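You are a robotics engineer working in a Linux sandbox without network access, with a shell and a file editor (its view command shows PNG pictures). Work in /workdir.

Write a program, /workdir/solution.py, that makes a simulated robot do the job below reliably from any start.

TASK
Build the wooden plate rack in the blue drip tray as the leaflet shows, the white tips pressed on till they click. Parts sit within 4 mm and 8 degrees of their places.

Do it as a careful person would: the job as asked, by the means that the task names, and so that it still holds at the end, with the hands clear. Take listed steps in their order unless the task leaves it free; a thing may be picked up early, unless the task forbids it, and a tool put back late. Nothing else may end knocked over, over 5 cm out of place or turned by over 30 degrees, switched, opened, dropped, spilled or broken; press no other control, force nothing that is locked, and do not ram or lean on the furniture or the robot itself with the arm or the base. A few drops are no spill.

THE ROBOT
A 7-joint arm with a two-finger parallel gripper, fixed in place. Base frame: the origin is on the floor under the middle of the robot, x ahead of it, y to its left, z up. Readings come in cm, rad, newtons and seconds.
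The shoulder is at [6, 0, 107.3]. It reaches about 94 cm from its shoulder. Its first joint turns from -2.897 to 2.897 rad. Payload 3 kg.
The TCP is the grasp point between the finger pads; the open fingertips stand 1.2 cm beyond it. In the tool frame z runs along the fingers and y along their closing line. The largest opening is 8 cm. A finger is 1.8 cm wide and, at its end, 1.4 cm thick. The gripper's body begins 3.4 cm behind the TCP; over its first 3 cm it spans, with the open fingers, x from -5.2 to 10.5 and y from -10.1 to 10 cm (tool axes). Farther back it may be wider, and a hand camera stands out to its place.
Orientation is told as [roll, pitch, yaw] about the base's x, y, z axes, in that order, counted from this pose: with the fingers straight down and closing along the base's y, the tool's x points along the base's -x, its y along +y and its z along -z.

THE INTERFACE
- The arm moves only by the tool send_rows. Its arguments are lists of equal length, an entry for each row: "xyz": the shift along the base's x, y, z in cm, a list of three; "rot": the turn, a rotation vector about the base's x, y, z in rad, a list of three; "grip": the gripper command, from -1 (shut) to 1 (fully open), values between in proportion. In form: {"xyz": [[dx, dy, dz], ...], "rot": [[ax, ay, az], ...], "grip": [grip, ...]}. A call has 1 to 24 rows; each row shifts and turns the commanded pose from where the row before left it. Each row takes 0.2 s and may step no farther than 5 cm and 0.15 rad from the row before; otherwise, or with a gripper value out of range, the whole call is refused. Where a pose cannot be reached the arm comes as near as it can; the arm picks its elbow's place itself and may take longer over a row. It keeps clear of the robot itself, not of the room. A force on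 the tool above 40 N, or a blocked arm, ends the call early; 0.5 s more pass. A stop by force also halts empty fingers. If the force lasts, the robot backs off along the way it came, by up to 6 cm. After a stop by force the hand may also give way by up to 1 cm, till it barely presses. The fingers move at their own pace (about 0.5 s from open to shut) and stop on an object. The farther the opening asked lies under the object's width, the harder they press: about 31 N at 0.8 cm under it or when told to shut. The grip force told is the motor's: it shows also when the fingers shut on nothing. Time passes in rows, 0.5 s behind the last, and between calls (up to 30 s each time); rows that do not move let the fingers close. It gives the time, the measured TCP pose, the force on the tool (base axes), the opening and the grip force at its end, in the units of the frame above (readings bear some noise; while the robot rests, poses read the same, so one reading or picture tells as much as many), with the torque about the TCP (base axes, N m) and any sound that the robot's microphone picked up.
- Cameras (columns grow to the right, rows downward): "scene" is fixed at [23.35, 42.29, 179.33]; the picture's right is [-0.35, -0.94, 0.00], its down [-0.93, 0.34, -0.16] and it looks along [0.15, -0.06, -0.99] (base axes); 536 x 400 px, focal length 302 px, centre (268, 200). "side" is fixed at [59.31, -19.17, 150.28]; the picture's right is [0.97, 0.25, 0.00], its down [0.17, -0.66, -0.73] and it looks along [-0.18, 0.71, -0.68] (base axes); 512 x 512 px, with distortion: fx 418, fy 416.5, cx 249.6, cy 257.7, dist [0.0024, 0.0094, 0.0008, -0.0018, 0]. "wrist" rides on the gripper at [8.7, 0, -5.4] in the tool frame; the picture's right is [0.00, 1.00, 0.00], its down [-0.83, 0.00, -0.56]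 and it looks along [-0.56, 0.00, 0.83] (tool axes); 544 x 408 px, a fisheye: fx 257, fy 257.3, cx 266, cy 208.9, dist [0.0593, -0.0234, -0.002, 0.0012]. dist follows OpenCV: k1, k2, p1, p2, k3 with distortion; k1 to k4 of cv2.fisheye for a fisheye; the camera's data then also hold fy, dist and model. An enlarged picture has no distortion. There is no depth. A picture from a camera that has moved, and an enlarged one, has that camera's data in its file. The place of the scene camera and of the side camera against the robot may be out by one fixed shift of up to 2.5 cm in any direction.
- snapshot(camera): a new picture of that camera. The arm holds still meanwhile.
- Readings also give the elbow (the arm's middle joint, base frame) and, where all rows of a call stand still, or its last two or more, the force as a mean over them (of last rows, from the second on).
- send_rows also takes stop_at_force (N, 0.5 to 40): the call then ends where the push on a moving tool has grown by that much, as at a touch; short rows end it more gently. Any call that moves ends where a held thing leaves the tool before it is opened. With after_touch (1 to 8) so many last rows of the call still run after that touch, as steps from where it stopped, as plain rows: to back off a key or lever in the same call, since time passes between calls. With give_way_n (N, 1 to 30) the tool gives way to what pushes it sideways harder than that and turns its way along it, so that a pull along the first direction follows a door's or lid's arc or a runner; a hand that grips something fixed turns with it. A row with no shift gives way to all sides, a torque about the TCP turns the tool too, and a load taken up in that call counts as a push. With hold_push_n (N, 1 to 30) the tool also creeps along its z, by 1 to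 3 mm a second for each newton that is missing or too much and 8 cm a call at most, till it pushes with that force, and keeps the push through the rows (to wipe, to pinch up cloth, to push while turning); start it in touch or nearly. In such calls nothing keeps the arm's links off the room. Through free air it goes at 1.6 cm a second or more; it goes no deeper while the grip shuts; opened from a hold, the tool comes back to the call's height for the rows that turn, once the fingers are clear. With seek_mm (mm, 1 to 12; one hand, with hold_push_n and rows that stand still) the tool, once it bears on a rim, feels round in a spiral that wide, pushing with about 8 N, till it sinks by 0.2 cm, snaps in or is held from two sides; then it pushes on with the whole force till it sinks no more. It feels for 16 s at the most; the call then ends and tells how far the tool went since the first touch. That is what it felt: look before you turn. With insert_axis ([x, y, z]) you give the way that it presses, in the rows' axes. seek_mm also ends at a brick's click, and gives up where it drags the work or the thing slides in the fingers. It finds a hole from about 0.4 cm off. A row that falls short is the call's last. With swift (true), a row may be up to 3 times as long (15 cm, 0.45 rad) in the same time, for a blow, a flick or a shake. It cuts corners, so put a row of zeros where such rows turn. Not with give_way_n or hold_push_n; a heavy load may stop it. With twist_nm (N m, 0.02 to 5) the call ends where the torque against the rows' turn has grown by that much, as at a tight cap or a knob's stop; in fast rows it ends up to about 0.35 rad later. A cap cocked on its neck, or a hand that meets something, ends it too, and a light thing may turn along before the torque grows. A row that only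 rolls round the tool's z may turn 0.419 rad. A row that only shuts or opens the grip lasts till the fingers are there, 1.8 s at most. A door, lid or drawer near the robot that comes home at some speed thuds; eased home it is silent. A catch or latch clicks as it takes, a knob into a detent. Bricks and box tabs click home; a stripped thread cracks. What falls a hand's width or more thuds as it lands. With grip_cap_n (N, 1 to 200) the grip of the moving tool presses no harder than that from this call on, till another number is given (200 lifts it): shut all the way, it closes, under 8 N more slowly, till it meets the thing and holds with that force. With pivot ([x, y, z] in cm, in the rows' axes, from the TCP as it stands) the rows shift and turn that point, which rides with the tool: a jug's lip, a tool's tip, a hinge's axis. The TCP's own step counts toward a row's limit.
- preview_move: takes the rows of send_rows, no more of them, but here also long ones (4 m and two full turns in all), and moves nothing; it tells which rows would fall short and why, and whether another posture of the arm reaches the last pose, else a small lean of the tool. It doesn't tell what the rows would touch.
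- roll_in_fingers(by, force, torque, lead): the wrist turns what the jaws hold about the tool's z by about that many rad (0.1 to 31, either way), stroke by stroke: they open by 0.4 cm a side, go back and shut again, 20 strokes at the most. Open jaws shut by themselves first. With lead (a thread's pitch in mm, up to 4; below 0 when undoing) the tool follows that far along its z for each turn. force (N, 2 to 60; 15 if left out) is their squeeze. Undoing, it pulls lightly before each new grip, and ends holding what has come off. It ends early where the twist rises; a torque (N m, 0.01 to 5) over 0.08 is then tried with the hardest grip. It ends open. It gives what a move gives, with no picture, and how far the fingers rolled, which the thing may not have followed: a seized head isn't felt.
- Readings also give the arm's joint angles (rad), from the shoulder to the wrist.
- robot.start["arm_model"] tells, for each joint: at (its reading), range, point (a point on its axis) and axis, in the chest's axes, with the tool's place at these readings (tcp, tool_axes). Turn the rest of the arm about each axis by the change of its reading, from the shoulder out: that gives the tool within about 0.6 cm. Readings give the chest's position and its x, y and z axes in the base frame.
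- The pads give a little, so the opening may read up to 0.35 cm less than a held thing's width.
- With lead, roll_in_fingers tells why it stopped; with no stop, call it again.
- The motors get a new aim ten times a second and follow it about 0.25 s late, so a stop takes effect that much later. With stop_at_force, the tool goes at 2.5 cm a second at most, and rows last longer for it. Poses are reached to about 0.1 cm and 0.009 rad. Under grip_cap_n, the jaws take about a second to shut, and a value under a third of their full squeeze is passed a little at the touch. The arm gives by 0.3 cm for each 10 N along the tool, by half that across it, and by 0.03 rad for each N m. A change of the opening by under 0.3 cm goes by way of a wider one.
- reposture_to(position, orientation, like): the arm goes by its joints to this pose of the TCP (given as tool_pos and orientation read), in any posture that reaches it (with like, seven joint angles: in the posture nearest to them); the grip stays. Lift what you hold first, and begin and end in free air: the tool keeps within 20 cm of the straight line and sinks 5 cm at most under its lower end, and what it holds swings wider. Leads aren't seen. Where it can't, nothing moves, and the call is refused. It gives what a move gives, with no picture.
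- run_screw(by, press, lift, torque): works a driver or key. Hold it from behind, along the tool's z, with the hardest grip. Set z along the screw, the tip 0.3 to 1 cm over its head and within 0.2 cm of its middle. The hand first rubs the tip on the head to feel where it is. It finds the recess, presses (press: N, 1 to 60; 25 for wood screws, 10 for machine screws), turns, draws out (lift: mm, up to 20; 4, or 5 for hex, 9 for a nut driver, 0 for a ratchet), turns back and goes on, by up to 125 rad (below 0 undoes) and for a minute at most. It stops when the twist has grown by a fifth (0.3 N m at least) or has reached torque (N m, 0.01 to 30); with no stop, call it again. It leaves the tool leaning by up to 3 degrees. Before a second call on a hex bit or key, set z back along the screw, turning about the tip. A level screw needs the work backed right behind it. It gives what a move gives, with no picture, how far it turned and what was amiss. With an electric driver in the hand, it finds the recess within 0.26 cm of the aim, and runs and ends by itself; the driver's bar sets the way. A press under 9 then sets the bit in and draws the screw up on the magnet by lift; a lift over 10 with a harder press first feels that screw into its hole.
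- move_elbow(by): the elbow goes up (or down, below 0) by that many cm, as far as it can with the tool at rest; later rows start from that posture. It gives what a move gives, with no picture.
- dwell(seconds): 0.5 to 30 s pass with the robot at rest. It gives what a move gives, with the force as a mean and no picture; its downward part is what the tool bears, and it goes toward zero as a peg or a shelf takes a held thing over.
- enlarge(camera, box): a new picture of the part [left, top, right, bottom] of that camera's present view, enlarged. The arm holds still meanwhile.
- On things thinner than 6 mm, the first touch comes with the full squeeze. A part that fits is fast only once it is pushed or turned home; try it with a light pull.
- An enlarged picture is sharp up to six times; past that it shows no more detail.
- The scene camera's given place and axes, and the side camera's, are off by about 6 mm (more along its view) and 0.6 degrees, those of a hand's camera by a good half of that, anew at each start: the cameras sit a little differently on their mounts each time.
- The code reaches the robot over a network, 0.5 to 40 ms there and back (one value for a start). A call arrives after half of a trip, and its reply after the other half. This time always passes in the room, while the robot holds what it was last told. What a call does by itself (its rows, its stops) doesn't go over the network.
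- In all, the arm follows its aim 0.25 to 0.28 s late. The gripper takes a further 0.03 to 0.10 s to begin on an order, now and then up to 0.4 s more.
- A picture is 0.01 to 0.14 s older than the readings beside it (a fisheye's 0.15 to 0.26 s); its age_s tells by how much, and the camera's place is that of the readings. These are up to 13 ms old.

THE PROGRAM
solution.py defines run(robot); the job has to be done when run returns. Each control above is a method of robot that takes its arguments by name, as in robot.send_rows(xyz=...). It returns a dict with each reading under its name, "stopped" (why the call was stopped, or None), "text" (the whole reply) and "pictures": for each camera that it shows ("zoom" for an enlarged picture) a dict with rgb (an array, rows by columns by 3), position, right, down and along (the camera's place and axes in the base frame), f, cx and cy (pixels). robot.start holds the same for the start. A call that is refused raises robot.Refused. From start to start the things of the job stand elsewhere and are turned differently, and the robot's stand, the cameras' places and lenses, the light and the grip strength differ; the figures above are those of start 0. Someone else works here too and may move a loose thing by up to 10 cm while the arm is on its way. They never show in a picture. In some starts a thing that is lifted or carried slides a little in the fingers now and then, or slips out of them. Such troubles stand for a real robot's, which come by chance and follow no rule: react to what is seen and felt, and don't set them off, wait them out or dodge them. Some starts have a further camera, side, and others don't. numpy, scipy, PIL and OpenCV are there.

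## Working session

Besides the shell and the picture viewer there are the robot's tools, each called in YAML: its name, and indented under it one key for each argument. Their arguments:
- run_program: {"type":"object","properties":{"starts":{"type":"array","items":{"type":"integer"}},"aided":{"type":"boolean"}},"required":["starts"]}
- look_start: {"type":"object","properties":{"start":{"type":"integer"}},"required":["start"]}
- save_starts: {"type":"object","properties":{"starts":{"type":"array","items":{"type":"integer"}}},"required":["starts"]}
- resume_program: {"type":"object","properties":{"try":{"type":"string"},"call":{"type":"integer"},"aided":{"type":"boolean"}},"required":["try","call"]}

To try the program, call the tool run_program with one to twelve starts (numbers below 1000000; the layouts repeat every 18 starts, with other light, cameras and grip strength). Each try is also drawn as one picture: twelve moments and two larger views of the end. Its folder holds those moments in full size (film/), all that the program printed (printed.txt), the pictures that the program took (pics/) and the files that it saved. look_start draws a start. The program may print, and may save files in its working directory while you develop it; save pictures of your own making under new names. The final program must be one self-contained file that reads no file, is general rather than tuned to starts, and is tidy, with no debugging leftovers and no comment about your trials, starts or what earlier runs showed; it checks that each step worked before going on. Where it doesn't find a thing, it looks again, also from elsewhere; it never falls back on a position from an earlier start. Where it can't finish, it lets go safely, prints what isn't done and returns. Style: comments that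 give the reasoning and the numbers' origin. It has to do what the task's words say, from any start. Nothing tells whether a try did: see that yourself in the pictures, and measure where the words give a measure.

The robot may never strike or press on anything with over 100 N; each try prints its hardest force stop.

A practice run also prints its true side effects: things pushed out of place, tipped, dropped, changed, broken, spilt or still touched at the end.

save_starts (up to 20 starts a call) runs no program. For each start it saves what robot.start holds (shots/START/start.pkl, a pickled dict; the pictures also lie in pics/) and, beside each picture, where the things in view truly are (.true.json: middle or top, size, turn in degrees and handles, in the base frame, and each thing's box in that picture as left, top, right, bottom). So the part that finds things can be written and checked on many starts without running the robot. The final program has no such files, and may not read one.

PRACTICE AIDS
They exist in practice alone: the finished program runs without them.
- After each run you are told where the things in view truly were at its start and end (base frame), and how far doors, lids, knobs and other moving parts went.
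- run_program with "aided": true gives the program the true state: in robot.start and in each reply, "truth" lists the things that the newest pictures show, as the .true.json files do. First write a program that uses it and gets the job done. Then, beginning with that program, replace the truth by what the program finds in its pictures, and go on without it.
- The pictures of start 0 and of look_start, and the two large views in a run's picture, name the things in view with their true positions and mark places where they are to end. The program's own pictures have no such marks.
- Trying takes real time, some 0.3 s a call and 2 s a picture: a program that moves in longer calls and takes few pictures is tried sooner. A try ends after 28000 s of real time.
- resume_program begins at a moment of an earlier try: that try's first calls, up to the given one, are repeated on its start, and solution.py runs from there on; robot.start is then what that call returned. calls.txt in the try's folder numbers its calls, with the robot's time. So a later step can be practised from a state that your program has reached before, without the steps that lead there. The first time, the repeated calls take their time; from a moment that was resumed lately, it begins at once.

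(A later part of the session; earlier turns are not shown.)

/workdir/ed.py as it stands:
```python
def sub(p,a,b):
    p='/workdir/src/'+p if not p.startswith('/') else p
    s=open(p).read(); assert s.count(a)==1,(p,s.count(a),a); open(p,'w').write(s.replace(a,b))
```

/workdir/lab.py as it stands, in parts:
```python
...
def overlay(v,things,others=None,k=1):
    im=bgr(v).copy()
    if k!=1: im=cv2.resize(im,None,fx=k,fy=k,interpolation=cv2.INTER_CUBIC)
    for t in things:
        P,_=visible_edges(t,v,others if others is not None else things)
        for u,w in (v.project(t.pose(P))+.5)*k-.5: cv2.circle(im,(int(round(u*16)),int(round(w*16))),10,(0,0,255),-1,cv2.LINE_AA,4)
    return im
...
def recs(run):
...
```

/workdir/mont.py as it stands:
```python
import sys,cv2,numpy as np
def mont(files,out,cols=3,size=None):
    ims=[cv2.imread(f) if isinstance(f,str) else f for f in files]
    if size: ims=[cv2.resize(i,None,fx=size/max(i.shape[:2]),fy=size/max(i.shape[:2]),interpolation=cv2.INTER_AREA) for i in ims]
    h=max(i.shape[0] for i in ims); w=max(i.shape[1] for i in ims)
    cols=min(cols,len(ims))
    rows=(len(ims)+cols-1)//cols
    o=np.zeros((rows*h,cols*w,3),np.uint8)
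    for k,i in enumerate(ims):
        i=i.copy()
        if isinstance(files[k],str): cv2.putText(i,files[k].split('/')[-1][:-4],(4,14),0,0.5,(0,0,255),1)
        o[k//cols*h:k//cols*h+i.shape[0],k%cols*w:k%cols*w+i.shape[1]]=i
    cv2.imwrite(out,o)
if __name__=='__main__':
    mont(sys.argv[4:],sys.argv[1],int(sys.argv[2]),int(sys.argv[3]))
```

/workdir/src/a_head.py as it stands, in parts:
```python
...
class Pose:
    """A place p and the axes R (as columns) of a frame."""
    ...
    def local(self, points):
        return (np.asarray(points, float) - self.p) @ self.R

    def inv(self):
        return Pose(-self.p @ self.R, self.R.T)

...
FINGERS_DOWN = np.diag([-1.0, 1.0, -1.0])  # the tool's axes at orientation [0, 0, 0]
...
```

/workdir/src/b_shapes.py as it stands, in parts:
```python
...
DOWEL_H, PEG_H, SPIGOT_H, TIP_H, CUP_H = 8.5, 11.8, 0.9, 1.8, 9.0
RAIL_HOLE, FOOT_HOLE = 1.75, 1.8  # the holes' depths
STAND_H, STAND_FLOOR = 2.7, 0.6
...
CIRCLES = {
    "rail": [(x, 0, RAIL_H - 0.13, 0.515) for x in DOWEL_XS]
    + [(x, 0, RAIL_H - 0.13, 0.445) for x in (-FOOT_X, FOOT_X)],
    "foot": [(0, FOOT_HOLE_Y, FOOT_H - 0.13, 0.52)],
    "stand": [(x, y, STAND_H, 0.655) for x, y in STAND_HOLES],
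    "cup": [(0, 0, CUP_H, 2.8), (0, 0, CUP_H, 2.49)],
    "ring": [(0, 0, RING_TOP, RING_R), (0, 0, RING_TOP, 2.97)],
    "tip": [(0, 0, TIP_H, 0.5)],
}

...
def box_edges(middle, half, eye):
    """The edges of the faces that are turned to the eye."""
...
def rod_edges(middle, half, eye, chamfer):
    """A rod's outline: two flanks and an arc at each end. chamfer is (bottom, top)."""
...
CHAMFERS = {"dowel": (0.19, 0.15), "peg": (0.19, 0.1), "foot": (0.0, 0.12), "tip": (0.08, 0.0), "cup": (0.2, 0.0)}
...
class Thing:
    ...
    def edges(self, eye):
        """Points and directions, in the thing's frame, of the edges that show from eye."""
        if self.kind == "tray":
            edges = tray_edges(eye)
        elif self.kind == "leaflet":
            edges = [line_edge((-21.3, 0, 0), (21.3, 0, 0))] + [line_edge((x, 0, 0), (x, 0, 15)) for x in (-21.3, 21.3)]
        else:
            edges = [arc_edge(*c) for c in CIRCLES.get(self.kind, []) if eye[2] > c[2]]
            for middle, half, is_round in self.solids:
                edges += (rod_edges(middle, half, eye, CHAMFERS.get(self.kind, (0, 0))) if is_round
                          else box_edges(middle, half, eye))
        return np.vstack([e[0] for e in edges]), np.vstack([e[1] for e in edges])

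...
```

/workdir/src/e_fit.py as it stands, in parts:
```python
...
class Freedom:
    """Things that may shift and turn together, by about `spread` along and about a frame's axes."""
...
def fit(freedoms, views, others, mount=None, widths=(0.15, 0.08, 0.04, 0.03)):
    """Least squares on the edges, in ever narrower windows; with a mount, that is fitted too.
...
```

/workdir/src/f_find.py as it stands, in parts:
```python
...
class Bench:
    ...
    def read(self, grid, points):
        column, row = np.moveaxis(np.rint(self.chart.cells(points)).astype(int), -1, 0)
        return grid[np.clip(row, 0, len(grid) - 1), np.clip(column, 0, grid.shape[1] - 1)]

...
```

```bash
cd /workdir; sed -n '/right tip/,/cup/p' runs/014_start15/notes.txt | cut -c1-200; sed -n '/left peg/,/right peg/p' runs/014_start15/notes.txt | cut -c1-200; cd runs/014_start15; python3 ../../mont.py ../../pics/a.png 3 500 $(ls o03[3-4]*.jpg | tail -5) o0290.jpg
```

```text
330 ===== right tip 590.20
332 sight tip 0.43 69.00
332 pick tip [0.000 0.000 1.40] [0.000 0.000 0.000] 3.40 27.41 -0.00
338 grip 1.52 32.10 (-0.60 0.90 -0.10) [0.006 -0.017 -0.025]
340 seat tip ((0.54 [0.015 0.012 -0.057] 0.00) (0.51 [0.059 0.012 -0.086] 0.00) (0.63 [0.29 -0.002 -0.22] 0.01)) 46.00
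340 host peg (0.58 120.00) [-0.020 0.004 -0.000] [-0.008 0.001 -0.000]
342 seat tip ((0.75 [-0.039 0.003 0.018] 0.00) (0.70 [-0.044 0.003 0.022] 0.00) (0.63 [-0.070 0.005 0.046] 0.01)) 46.00
342 host peg (0.52 77.00) [-0.007 -0.002 -0.000] [0.002 0.004 0.000]
344 mouth [0.008 -0.009 -0.11] [0.001 -0.005 0.000] (1.00 -0.40 1.10)
345 down [0.051 0.010 -1.41] (0.50 0.50 0.10) [-0.004 -0.002 0.000]
348 after (0.25 69.00) [0.13 -0.046 0.13] [0.002 0.002 0.000]
348 ===== cup 618.70
279 ===== left peg 504.80
281 sight peg 0.63 118.00
281 pick peg [0.000 0.000 9.90] [0.000 0.000 0.000] 2.80 9.82 0.09
286 grip 0.94 31.70 (-0.20 -0.40 0.10) [-0.045 0.038 -0.12]
288 seat peg ((0.68 [-0.072 -0.049 0.025] -0.00) (0.73 [-0.21 -0.051 0.30] -0.01) (0.69 [-0.27 -0.050 0.40] 0.00)) 108.00
288 host foot (0.44 137.00) [-0.15 -0.048 -0.000] [-0.000 0.000 0.003]
290 seat peg ((0.87 [0.003 0.016 0.023] 0.00) (0.81 [-0.002 0.017 0.032] 0.00) (0.75 [-0.005 0.017 0.033] 0.00)) 114.00
290 host foot (0.74 131.00) [-0.006 -0.035 0.000] [0.000 -0.000 -0.000]
293 mouth [-0.031 -0.012 -0.066] [0.003 0.003 0.000] (-1.00 -0.40 -0.10)
294 down [0.091 0.076 -0.45] (0.10 -1.10 13.50) [-0.000 -0.000 0.000]
297 after (0.64 118.00) [0.023 -0.015 -0.21] [0.003 -0.000 -0.000]
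297 ===== right peg 533.20
```

View /workdir/pics/a.png

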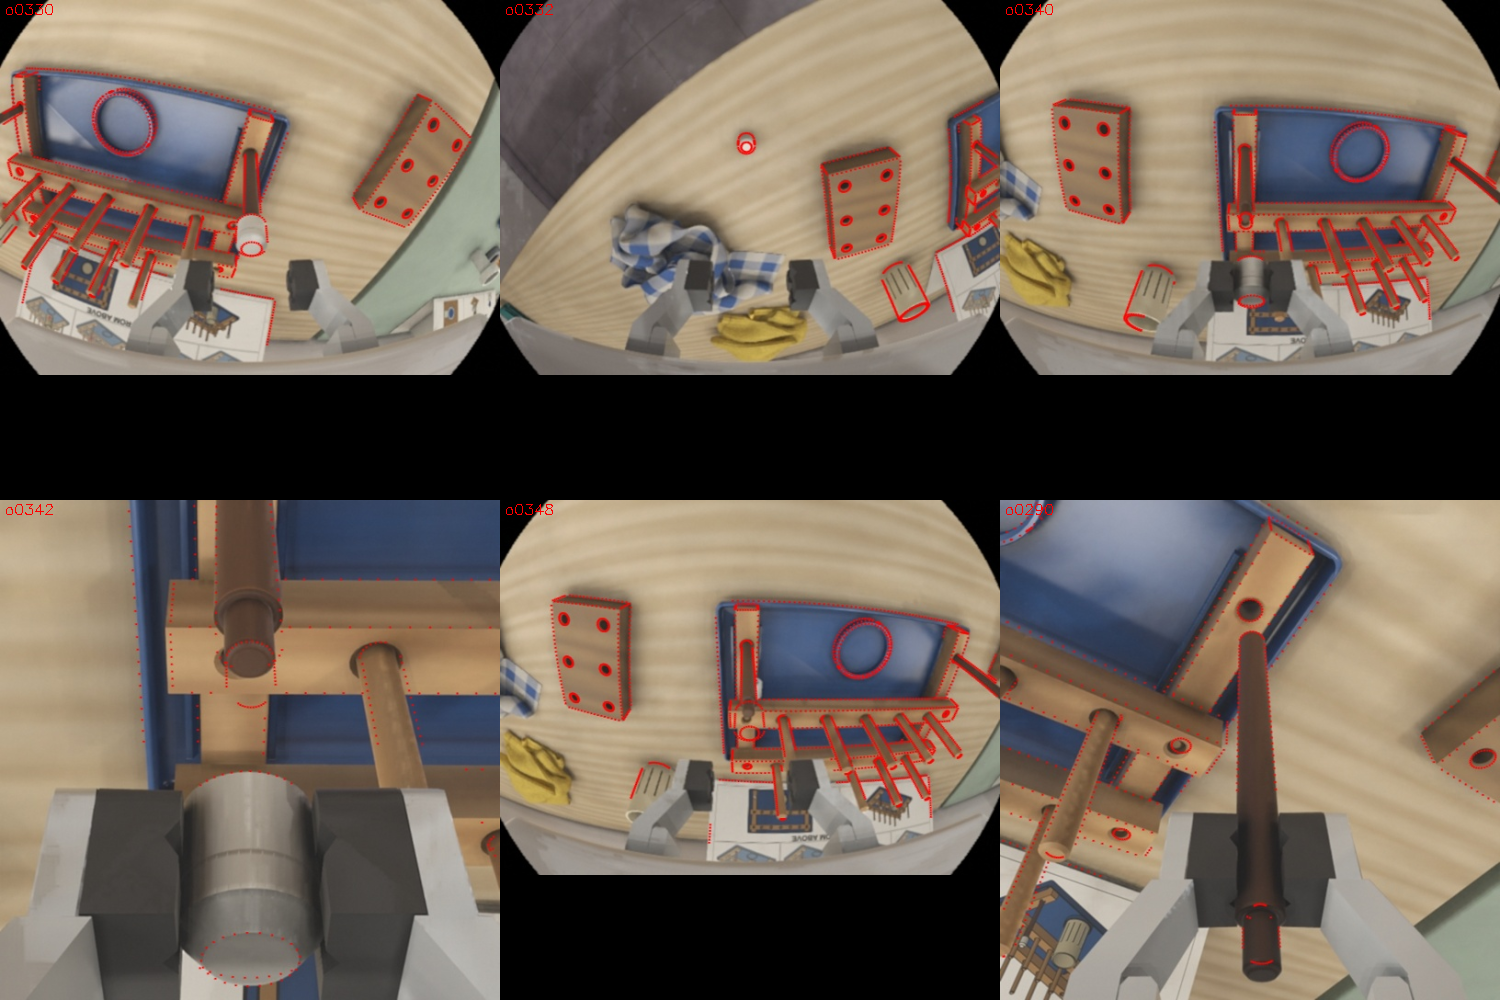

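```bash
cd /workdir; sed -n '/right peg/,/left tip/p' runs/014_start15/notes.txt | cut -c1-200; cat > t3.py <<'E'
from lab import *
R=recs('014_start15'); ims=[]
for n in (299,305,307,313,340,348):
    if n not in R: print(n,[k for k in R if 295<k<320]); continue
    v,K,h=R[n]; im=overlay(v,[t for t in K if t.kind in('peg','tip')],K,3)
    c=im.shape[1]//2
    ims.append(im[250:1150,c-250:c+250] if v.picture.get('model') else cv2.resize(im,(500,500)))
mont(ims,'pics/a.png',6)
E
python3 t3.py
```

```text
297 ===== right peg 533.20
299 sight peg 0.61 118.00
299 pick peg [0.000 0.000 9.90] [0.000 0.000 0.000] 2.80 14.19 0.09
304 grip 0.95 32.20 (-0.30 0.40 0.30) [0.088 -0.076 0.033]
306 seat peg ((0.60 [0.007 0.047 0.019] 0.00) (0.54 [0.004 0.047 0.022] 0.00) (0.51 [-0.030 0.047 0.074] 0.01)) 118.00
306 host foot (0.50 101.00) [0.027 -0.11 -0.000] [-0.000 0.000 -0.002]
308 seat peg ((0.84 [0.064 -0.025 -0.022] 0.01) (0.82 [-0.099 -0.019 0.28] -0.01) (0.75 [-0.10 -0.019 0.28] -0.00)) 112.00
308 host foot (0.78 70.00) [-0.049 -0.060 0.000] [-0.000 0.000 -0.001]
309 mouth [0.018 0.027 -0.012] [0.001 0.001 0.000] (0.90 0.10 0.00)
310 down [0.078 0.17 -0.12] (-1.90 -1.50 13.00) [0.003 -0.002 0.000]
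313 after (0.60 118.00) [0.074 -0.053 -0.22] [0.003 0.003 0.000]
313 ===== left tip 561.60
305 [297, 299, 306, 308, 313, 315]
307 [297, 299, 306, 308, 313, 315]
```

View /workdir/pics/a.png

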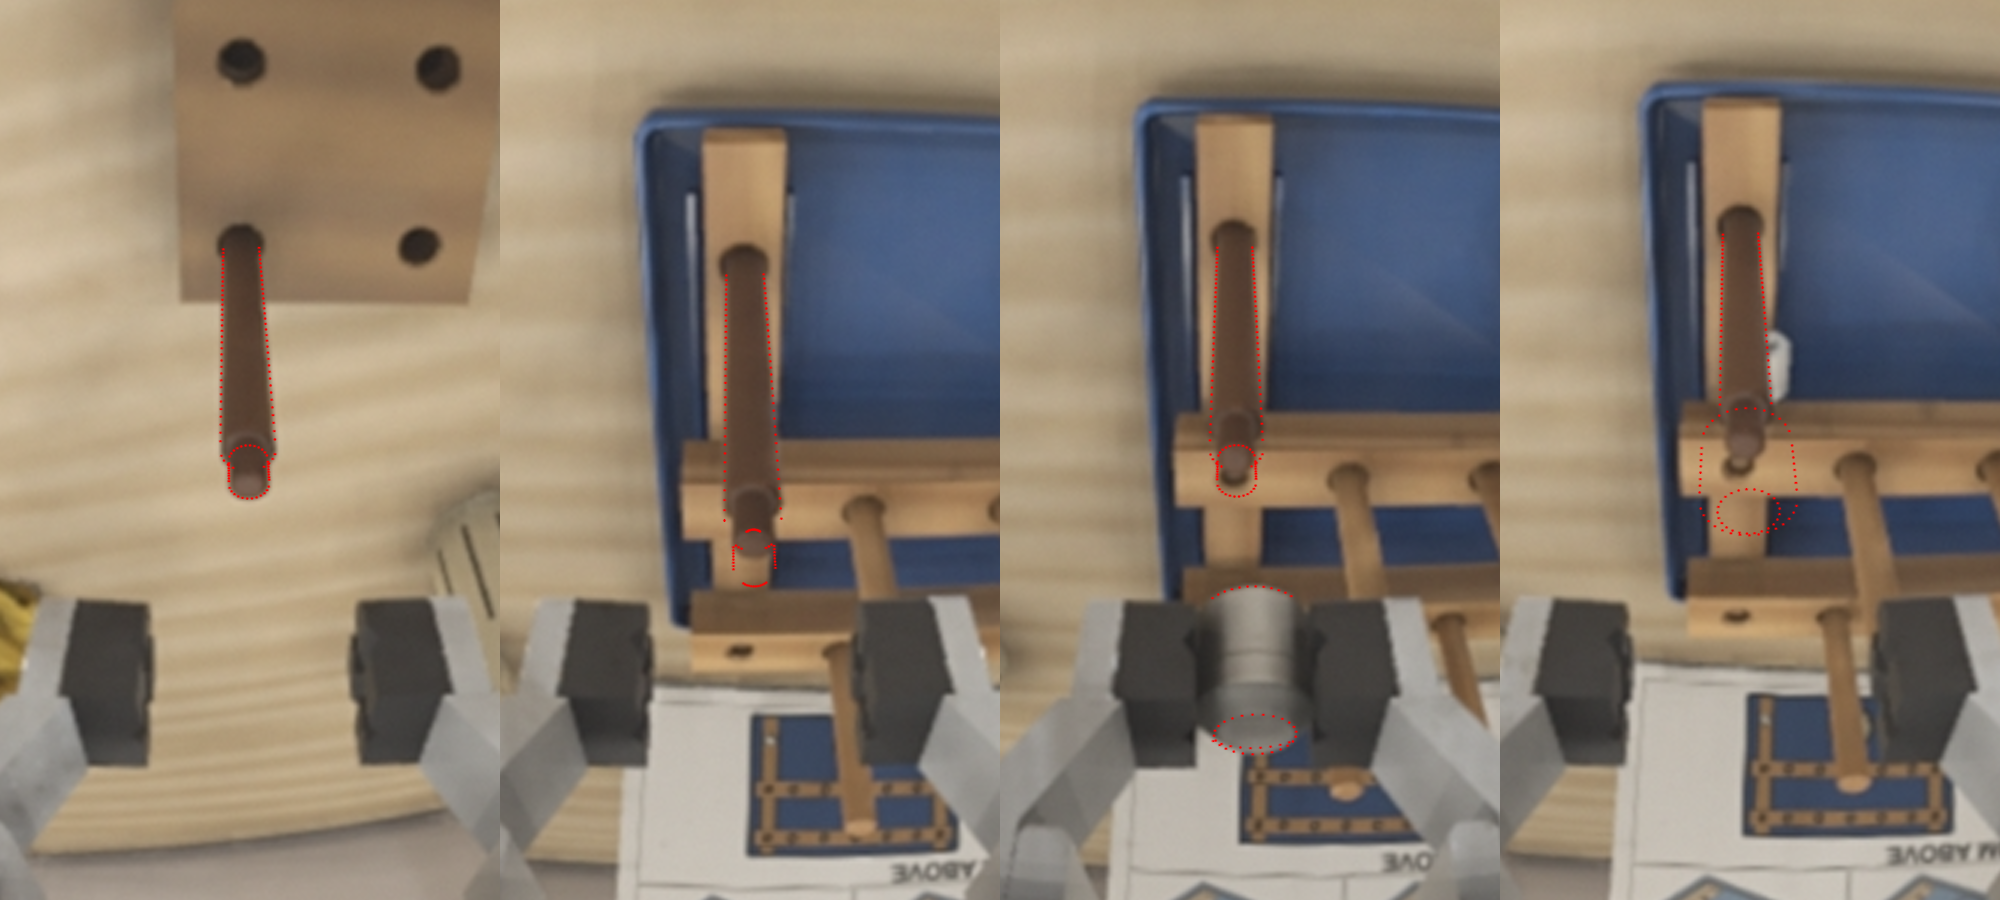

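```bash
cd /workdir; cat > t3.py <<'E'
from lab import *
for run in('014_start15','014_start13'):
  R=recs(run)
  for n,(v,K,h) in R.items():
    if n>255:
      for t in K:
        if t.kind=='peg' and t.home and t.home.kind=='foot':
            print(run,n,t.home.pose.local(t.pose.p),t.home.pose.local(t.pose((0,0,11.8))),end=' ')
      print()
R=recs('014_start13'); ims=[]
for n in (271,303,319):
    v,K,h=R[n]; ims.append(overlay(v,[t for t in K if t.kind in('peg','tip')],K,1))
mont(ims,'pics/a.png',3)
E
python3 t3.py | grep start
```

```text
014_start15 297 [-0.005 -6.539  0.598] [ 0.121 -6.646 12.397] 
014_start15 299 [-0.005 -6.539  0.598] [ 0.121 -6.646 12.397] 
014_start15 306 [-0.005 -6.539  0.598] [ 0.121 -6.646 12.397] 
014_start15 308 [-0.005 -6.539  0.598] [ 0.121 -6.646 12.397] 
014_start15 313 [-0.005 -6.539  0.598] [ 0.121 -6.646 12.397] 014_start15 313 [-0.07  -6.39   0.601] [-0.117 -5.959 12.393] 
014_start15 315 [-0.005 -6.539  0.598] [ 0.121 -6.646 12.397] 014_start15 315 [-0.07  -6.39   0.601] [-0.117 -5.959 12.393] 
014_start15 322 [-0.004 -6.556  0.598] [ 0.088 -6.692 12.397] 014_start15 322 [-0.07  -6.39   0.601] [-0.117 -5.959 12.393] 
014_start15 324 [ 0.006 -6.571  0.597] [ 0.044 -6.672 12.397] 014_start15 324 [-0.07  -6.39   0.601] [-0.117 -5.959 12.393] 
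014_start15 330 [ 0.006 -6.571  0.597] [ 0.044 -6.672 12.397] 014_start15 330 [-0.07  -6.39   0.601] [-0.117 -5.959 12.393] 
014_start15 332 [ 0.006 -6.571  0.597] [ 0.044 -6.672 12.397] 014_start15 332 [-0.07  -6.39   0.601] [-0.117 -5.959 12.393] 
014_start15 340 [ 0.006 -6.571  0.597] [ 0.044 -6.672 12.397] 014_start15 340 [-0.05  -6.394  0.601] [-0.11  -6.054 12.396] 
014_start15 342 [ 0.006 -6.571  0.597] [ 0.044 -6.672 12.397] 014_start15 342 [-0.043 -6.392  0.601] [-0.148 -6.024 12.394] 
014_start15 348 [ 0.006 -6.571  0.597] [ 0.044 -6.672 12.397] 014_start15 348 [-0.043 -6.392  0.601] [-0.148 -6.024 12.394] 
014_start15 350 [ 0.006 -6.571  0.597] [ 0.044 -6.672 12.397] 014_start15 350 [-0.043 -6.392  0.601] [-0.148 -6.024 12.394] 
014_start15 358 [ 0.006 -6.571  0.597] [ 0.044 -6.672 12.397] 014_start15 358 [-0.043 -6.392  0.601] [-0.148 -6.024 12.394] 
014_start15 360 [ 0.006 -6.571  0.597] [ 0.044 -6.672 12.397] 014_start15 360 [-0.043 -6.392  0.601] [-0.148 -6.024 12.394] 
014_start15 366 [ 0.006 -6.571  0.597] [ 0.044 -6.672 12.397] 014_start15 366 [-0.043 -6.392  0.601] [-0.148 -6.024 12.394] 
014_start13 276 [-0.025 -6.532  0.6  ] [ 0.042 -6.617 12.4  ] 
014_start13 278 [-0.025 -6.532  0.6  ] [ 0.042 -6.617 12.4  ] 
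014_start13 284 [-0.025 -6.532  0.6  ] [ 0.042 -6.617 12.4  ] 
014_start13 286 [-0.025 -6.532  0.6  ] [ 0.042 -6.617 12.4  ] 
014_start13 293 [-0.006 -6.498  0.599] [-0.06  -6.556 12.399] 014_start13 293 [-0.025 -6.532  0.6  ] [ 0.042 -6.617 12.4  ] 
014_start13 295 [-0.006 -6.498  0.599] [-0.06  -6.556 12.399] 014_start13 295 [-0.025 -6.532  0.6  ] [ 0.042 -6.617 12.4  ] 
014_start13 301 [-0.006 -6.498  0.599] [-0.06  -6.556 12.399] 014_start13 301 [-0.018 -6.504  0.601] [ 0.01 -6.61 12.4 ] 
014_start13 303 [-0.006 -6.498  0.599] [-0.06  -6.556 12.399] 014_start13 303 [-0.005 -6.506  0.6  ] [-0.003 -6.57  12.4  ] 
014_start13 308 [-0.006 -6.498  0.599] [-0.06  -6.556 12.399] 014_start13 308 [-0.005 -6.506  0.6  ] [-0.003 -6.57  12.4  ] 
014_start13 310 [-0.006 -6.498  0.599] [-0.06  -6.556 12.399] 014_start13 310 [-0.005 -6.506  0.6  ] [-0.003 -6.57  12.4  ] 
014_start13 317 [ 0.005 -6.493  0.599] [-0.036 -6.6   12.399] 014_start13 317 [-0.005 -6.506  0.6  ] [-0.003 -6.57  12.4  ] 
014_start13 319 [-0.043 -6.49   0.599] [-0.085 -6.582 12.398] 014_start13 319 [-0.005 -6.506  0.6  ] [-0.003 -6.57  12.4  ] 
014_start13 324 [-0.043 -6.49   0.599] [-0.085 -6.582 12.398] 014_start13 324 [-0.005 -6.506  0.6  ] [-0.003 -6.57  12.4  ] 
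014_start13 326 [-0.043 -6.49   0.599] [-0.085 -6.582 12.398] 014_start13 326 [-0.005 -6.506  0.6  ] [-0.003 -6.57  12.4  ] 
014_start13 333 [-0.043 -6.49   0.599] [-0.085 -6.582 12.398] 014_start13 333 [-0.005 -6.506  0.6  ] [-0.003 -6.57  12.4  ] 
014_start13 335 [-0.043 -6.49   0.599] [-0.085 -6.582 12.398] 014_start13 335 [-0.005 -6.506  0.6  ] [-0.003 -6.57  12.4  ] 
014_start13 340 [-0.043 -6.49   0.599] [-0.085 -6.582 12.398] 014_start13 340 [-0.005 -6.506  0.6  ] [-0.003 -6.57  12.4  ] 
```

View /workdir/pics/a.png

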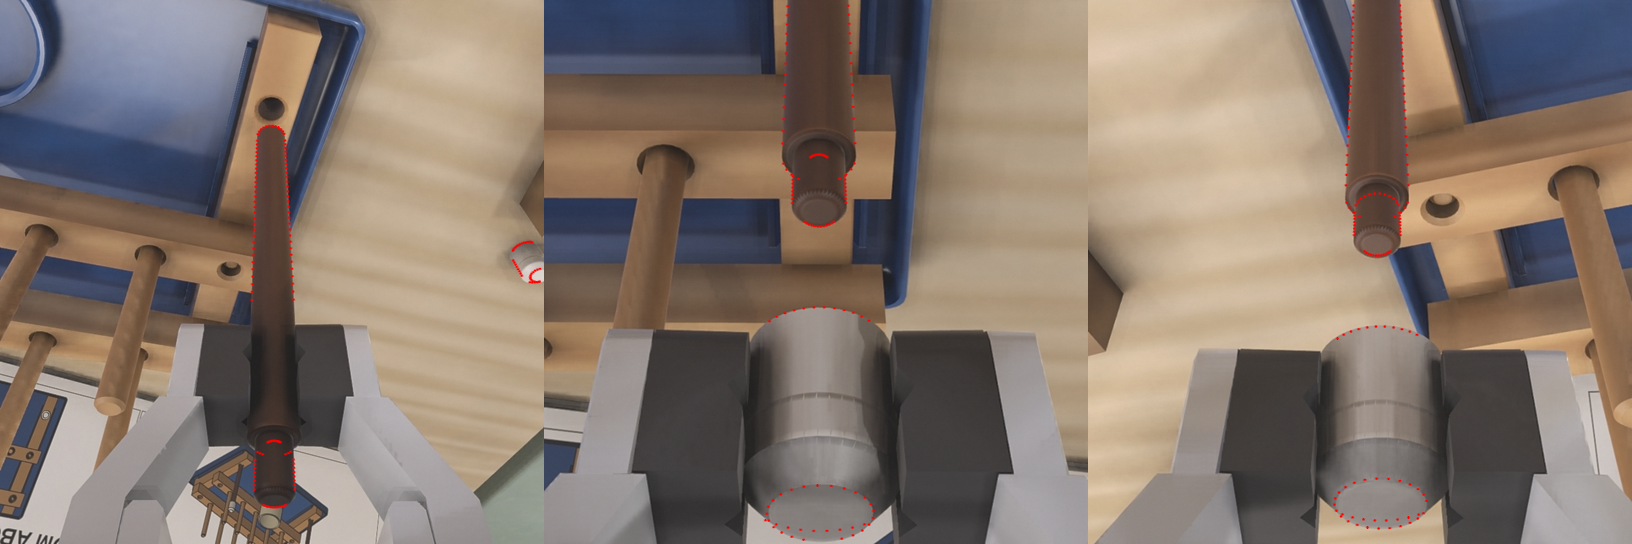

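```bash
cd /workdir; python3 - <<'E'
from ed import sub
sub('b_shapes.py','RAIL_HOLE, FOOT_HOLE = 1.75, 1.8','RAIL_HOLE, FOOT_HOLE = 1.72, 1.9')
sub('b_shapes.py','''            for middle, half, is_round in self.solids:
                edges += (rod_edges(middle, half, eye, CHAMFERS.get(self.kind, (0, 0))) if is_round
                          else box_edges(middle, half, eye))
''','''            bottom, top = CHAMFERS.get(self.kind, (0, 0))
            for k, (middle, half, is_round) in enumerate(self.solids):
                # Pins and spigots rise from the first solid without a chamfer.
                edges += (rod_edges(middle, half, eye, (bottom * (k == 0), top)) if is_round
                          else box_edges(middle, half, eye))
''')
sub('b_shapes.py','''    "tip": [(0, 0, TIP_H, 0.5)],
''','''    "tip": [(0, 0, TIP_H, 0.55)],
    "dowel": [(0, 0, DOWEL_H, 0.34)],
    "peg": [(0, 0, PEG_H, 0.24)],
''')
E
cat > t3.py <<'E'
from lab import *
Rs=[recs(r) for r in('014_start15','014_start13','014_start4')]
def test(kind,held=True,zoom=True):
    out=[]
    for R in Rs:
        for n,(v,K,h) in R.items():
            if h and h.kind==kind and not v.picture.get('model'):
                old=h.pose; f=Freedom([h],v.tool,(.3,.03,.3,.005,.05,.01)); r=fit([f],[v],K)[h][0]; q=v.tool.inv()*h.pose; out.append([r,*q.p,q.R[0,2]]); h.pose=old
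    return np.array(out)
for z in (1.75,1.8,1.85):
  for r in (.5,.55,.6):
    CIRCLES['tip']=[(0,0,z,r)]; o=test('tip'); print('tip',z,r,o.mean(0),o.std(0))
for r in (0,.2,.24,.28):
    CIRCLES['peg']=[(0,0,PEG_H,r)]*(r>0); o=test('peg'); print('peg',r,o.mean(0),o.std(0))
for r in (0,.3,.34,.38):
    CIRCLES['dowel']=[(0,0,DOWEL_H,r)]*(r>0); o=test('dowel'); print('dowel',r,o.mean(0),o.std(0))
E
OMP_NUM_THREADS=1 python3 t3.py
```

```text
tip 1.75 0.5 [ 0.781  0.38   0.016  1.131 -0.031] [0.03  0.048 0.015 0.036 0.007]
tip 1.75 0.55 [ 0.683  0.339  0.017  1.186 -0.06 ] [0.025 0.045 0.01  0.032 0.008]
tip 1.75 0.6 [ 0.598  0.266  0.02   1.242 -0.046] [0.026 0.052 0.012 0.011 0.044]
tip 1.8 0.5 [ 0.759  0.223  0.021  1.26  -0.021] [0.034 0.052 0.013 0.038 0.005]
tip 1.8 0.55 [ 0.661  0.212  0.019  1.291 -0.053] [0.017 0.027 0.014 0.043 0.016]
tip 1.8 0.6 [ 0.605  0.301  0.019  1.219 -0.057] [0.055 0.09  0.012 0.086 0.023]
tip 1.85 0.5 [ 0.739  0.092  0.022  1.364 -0.006] [0.022 0.027 0.011 0.036 0.012]
tip 1.85 0.55 [ 0.616  0.18   0.019  1.296 -0.016] [0.053 0.082 0.012 0.078 0.022]
tip 1.85 0.6 [ 0.605  0.329  0.019  1.161 -0.008] [0.088 0.031 0.013 0.026 0.007]
peg 0 [ 0.852  0.258  0.01   9.952 -0.023] [0.02  0.482 0.026 0.23  0.046]
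peg 0.2 [ 0.829  0.266  0.01   9.936 -0.022] [0.039 0.478 0.026 0.213 0.047]
peg 0.24 [ 0.841  0.25   0.011  9.972 -0.027] [0.035 0.487 0.026 0.238 0.046]
peg 0.28 [ 0.827  0.246  0.011  9.978 -0.027] [0.044 0.487 0.026 0.231 0.045]
dowel 0 [ 0.934  0.076  0.017  7.075 -0.004] [0.046 0.061 0.022 0.063 0.007]
dowel 0.3 [ 0.82   0.084  0.017  7.063 -0.003] [0.03  0.066 0.023 0.073 0.011]
dowel 0.34 [0.879 0.101 0.017 7.029 0.006] [0.023 0.066 0.023 0.071 0.01 ]
dowel 0.38 [ 0.893  0.073  0.017  7.077 -0.002] [0.04  0.057 0.022 0.055 0.005]
```

```bash
cd /workdir; python3 - <<'E'
s=open('t3.py').read(); s=s[:s.index('for z in')]+'''
for z in (1.85,1.9,1.95):
  for r in (.46,.48,.5):
    CIRCLES['tip']=[(0,0,z,r)]; o=test('tip'); print('tip',z,r,o.mean(0),o.std(0))
CIRCLES['tip']=[(0,0,1.9,.48)]
ims=[]
for R,n in ((Rs[0],342),(Rs[1],303),(Rs[1],319)):
    v,K,h=R[n]; h.pose=v.tool*Pose((0,0.02,1.4),FINGERS_DOWN); v.mount.doubt=-.5; ims.append(overlay(v,[h],[],1))
mont(ims,'pics/a.png',3)
'''
open('t3.py','w').write(s)
E
OMP_NUM_THREADS=1 python3 t3.py
```

```text
tip 1.85 0.46 [0.733 0.161 0.022 1.277 0.039] [0.034 0.042 0.01  0.034 0.006]
tip 1.85 0.48 [0.738 0.115 0.024 1.332 0.014] [0.031 0.046 0.011 0.035 0.006]
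tip 1.85 0.5 [ 0.739  0.092  0.022  1.364 -0.006] [0.022 0.027 0.011 0.036 0.012]
tip 1.9 0.46 [0.715 0.015 0.024 1.4   0.046] [0.036 0.043 0.011 0.04  0.011]
tip 1.9 0.48 [ 0.723 -0.002  0.024  1.424  0.029] [0.035 0.037 0.01  0.061 0.021]
tip 1.9 0.5 [ 0.703 -0.022  0.024  1.452  0.011] [0.024 0.057 0.013 0.083 0.025]
tip 1.95 0.46 [ 0.635 -0.041  0.023  1.433  0.069] [0.035 0.102 0.011 0.121 0.027]
tip 1.95 0.48 [0.57  0.001 0.02  1.398 0.066] [0.058 0.078 0.01  0.084 0.022]
tip 1.95 0.5 [0.538 0.12  0.023 1.289 0.074] [0.063 0.04  0.01  0.031 0.007]
```

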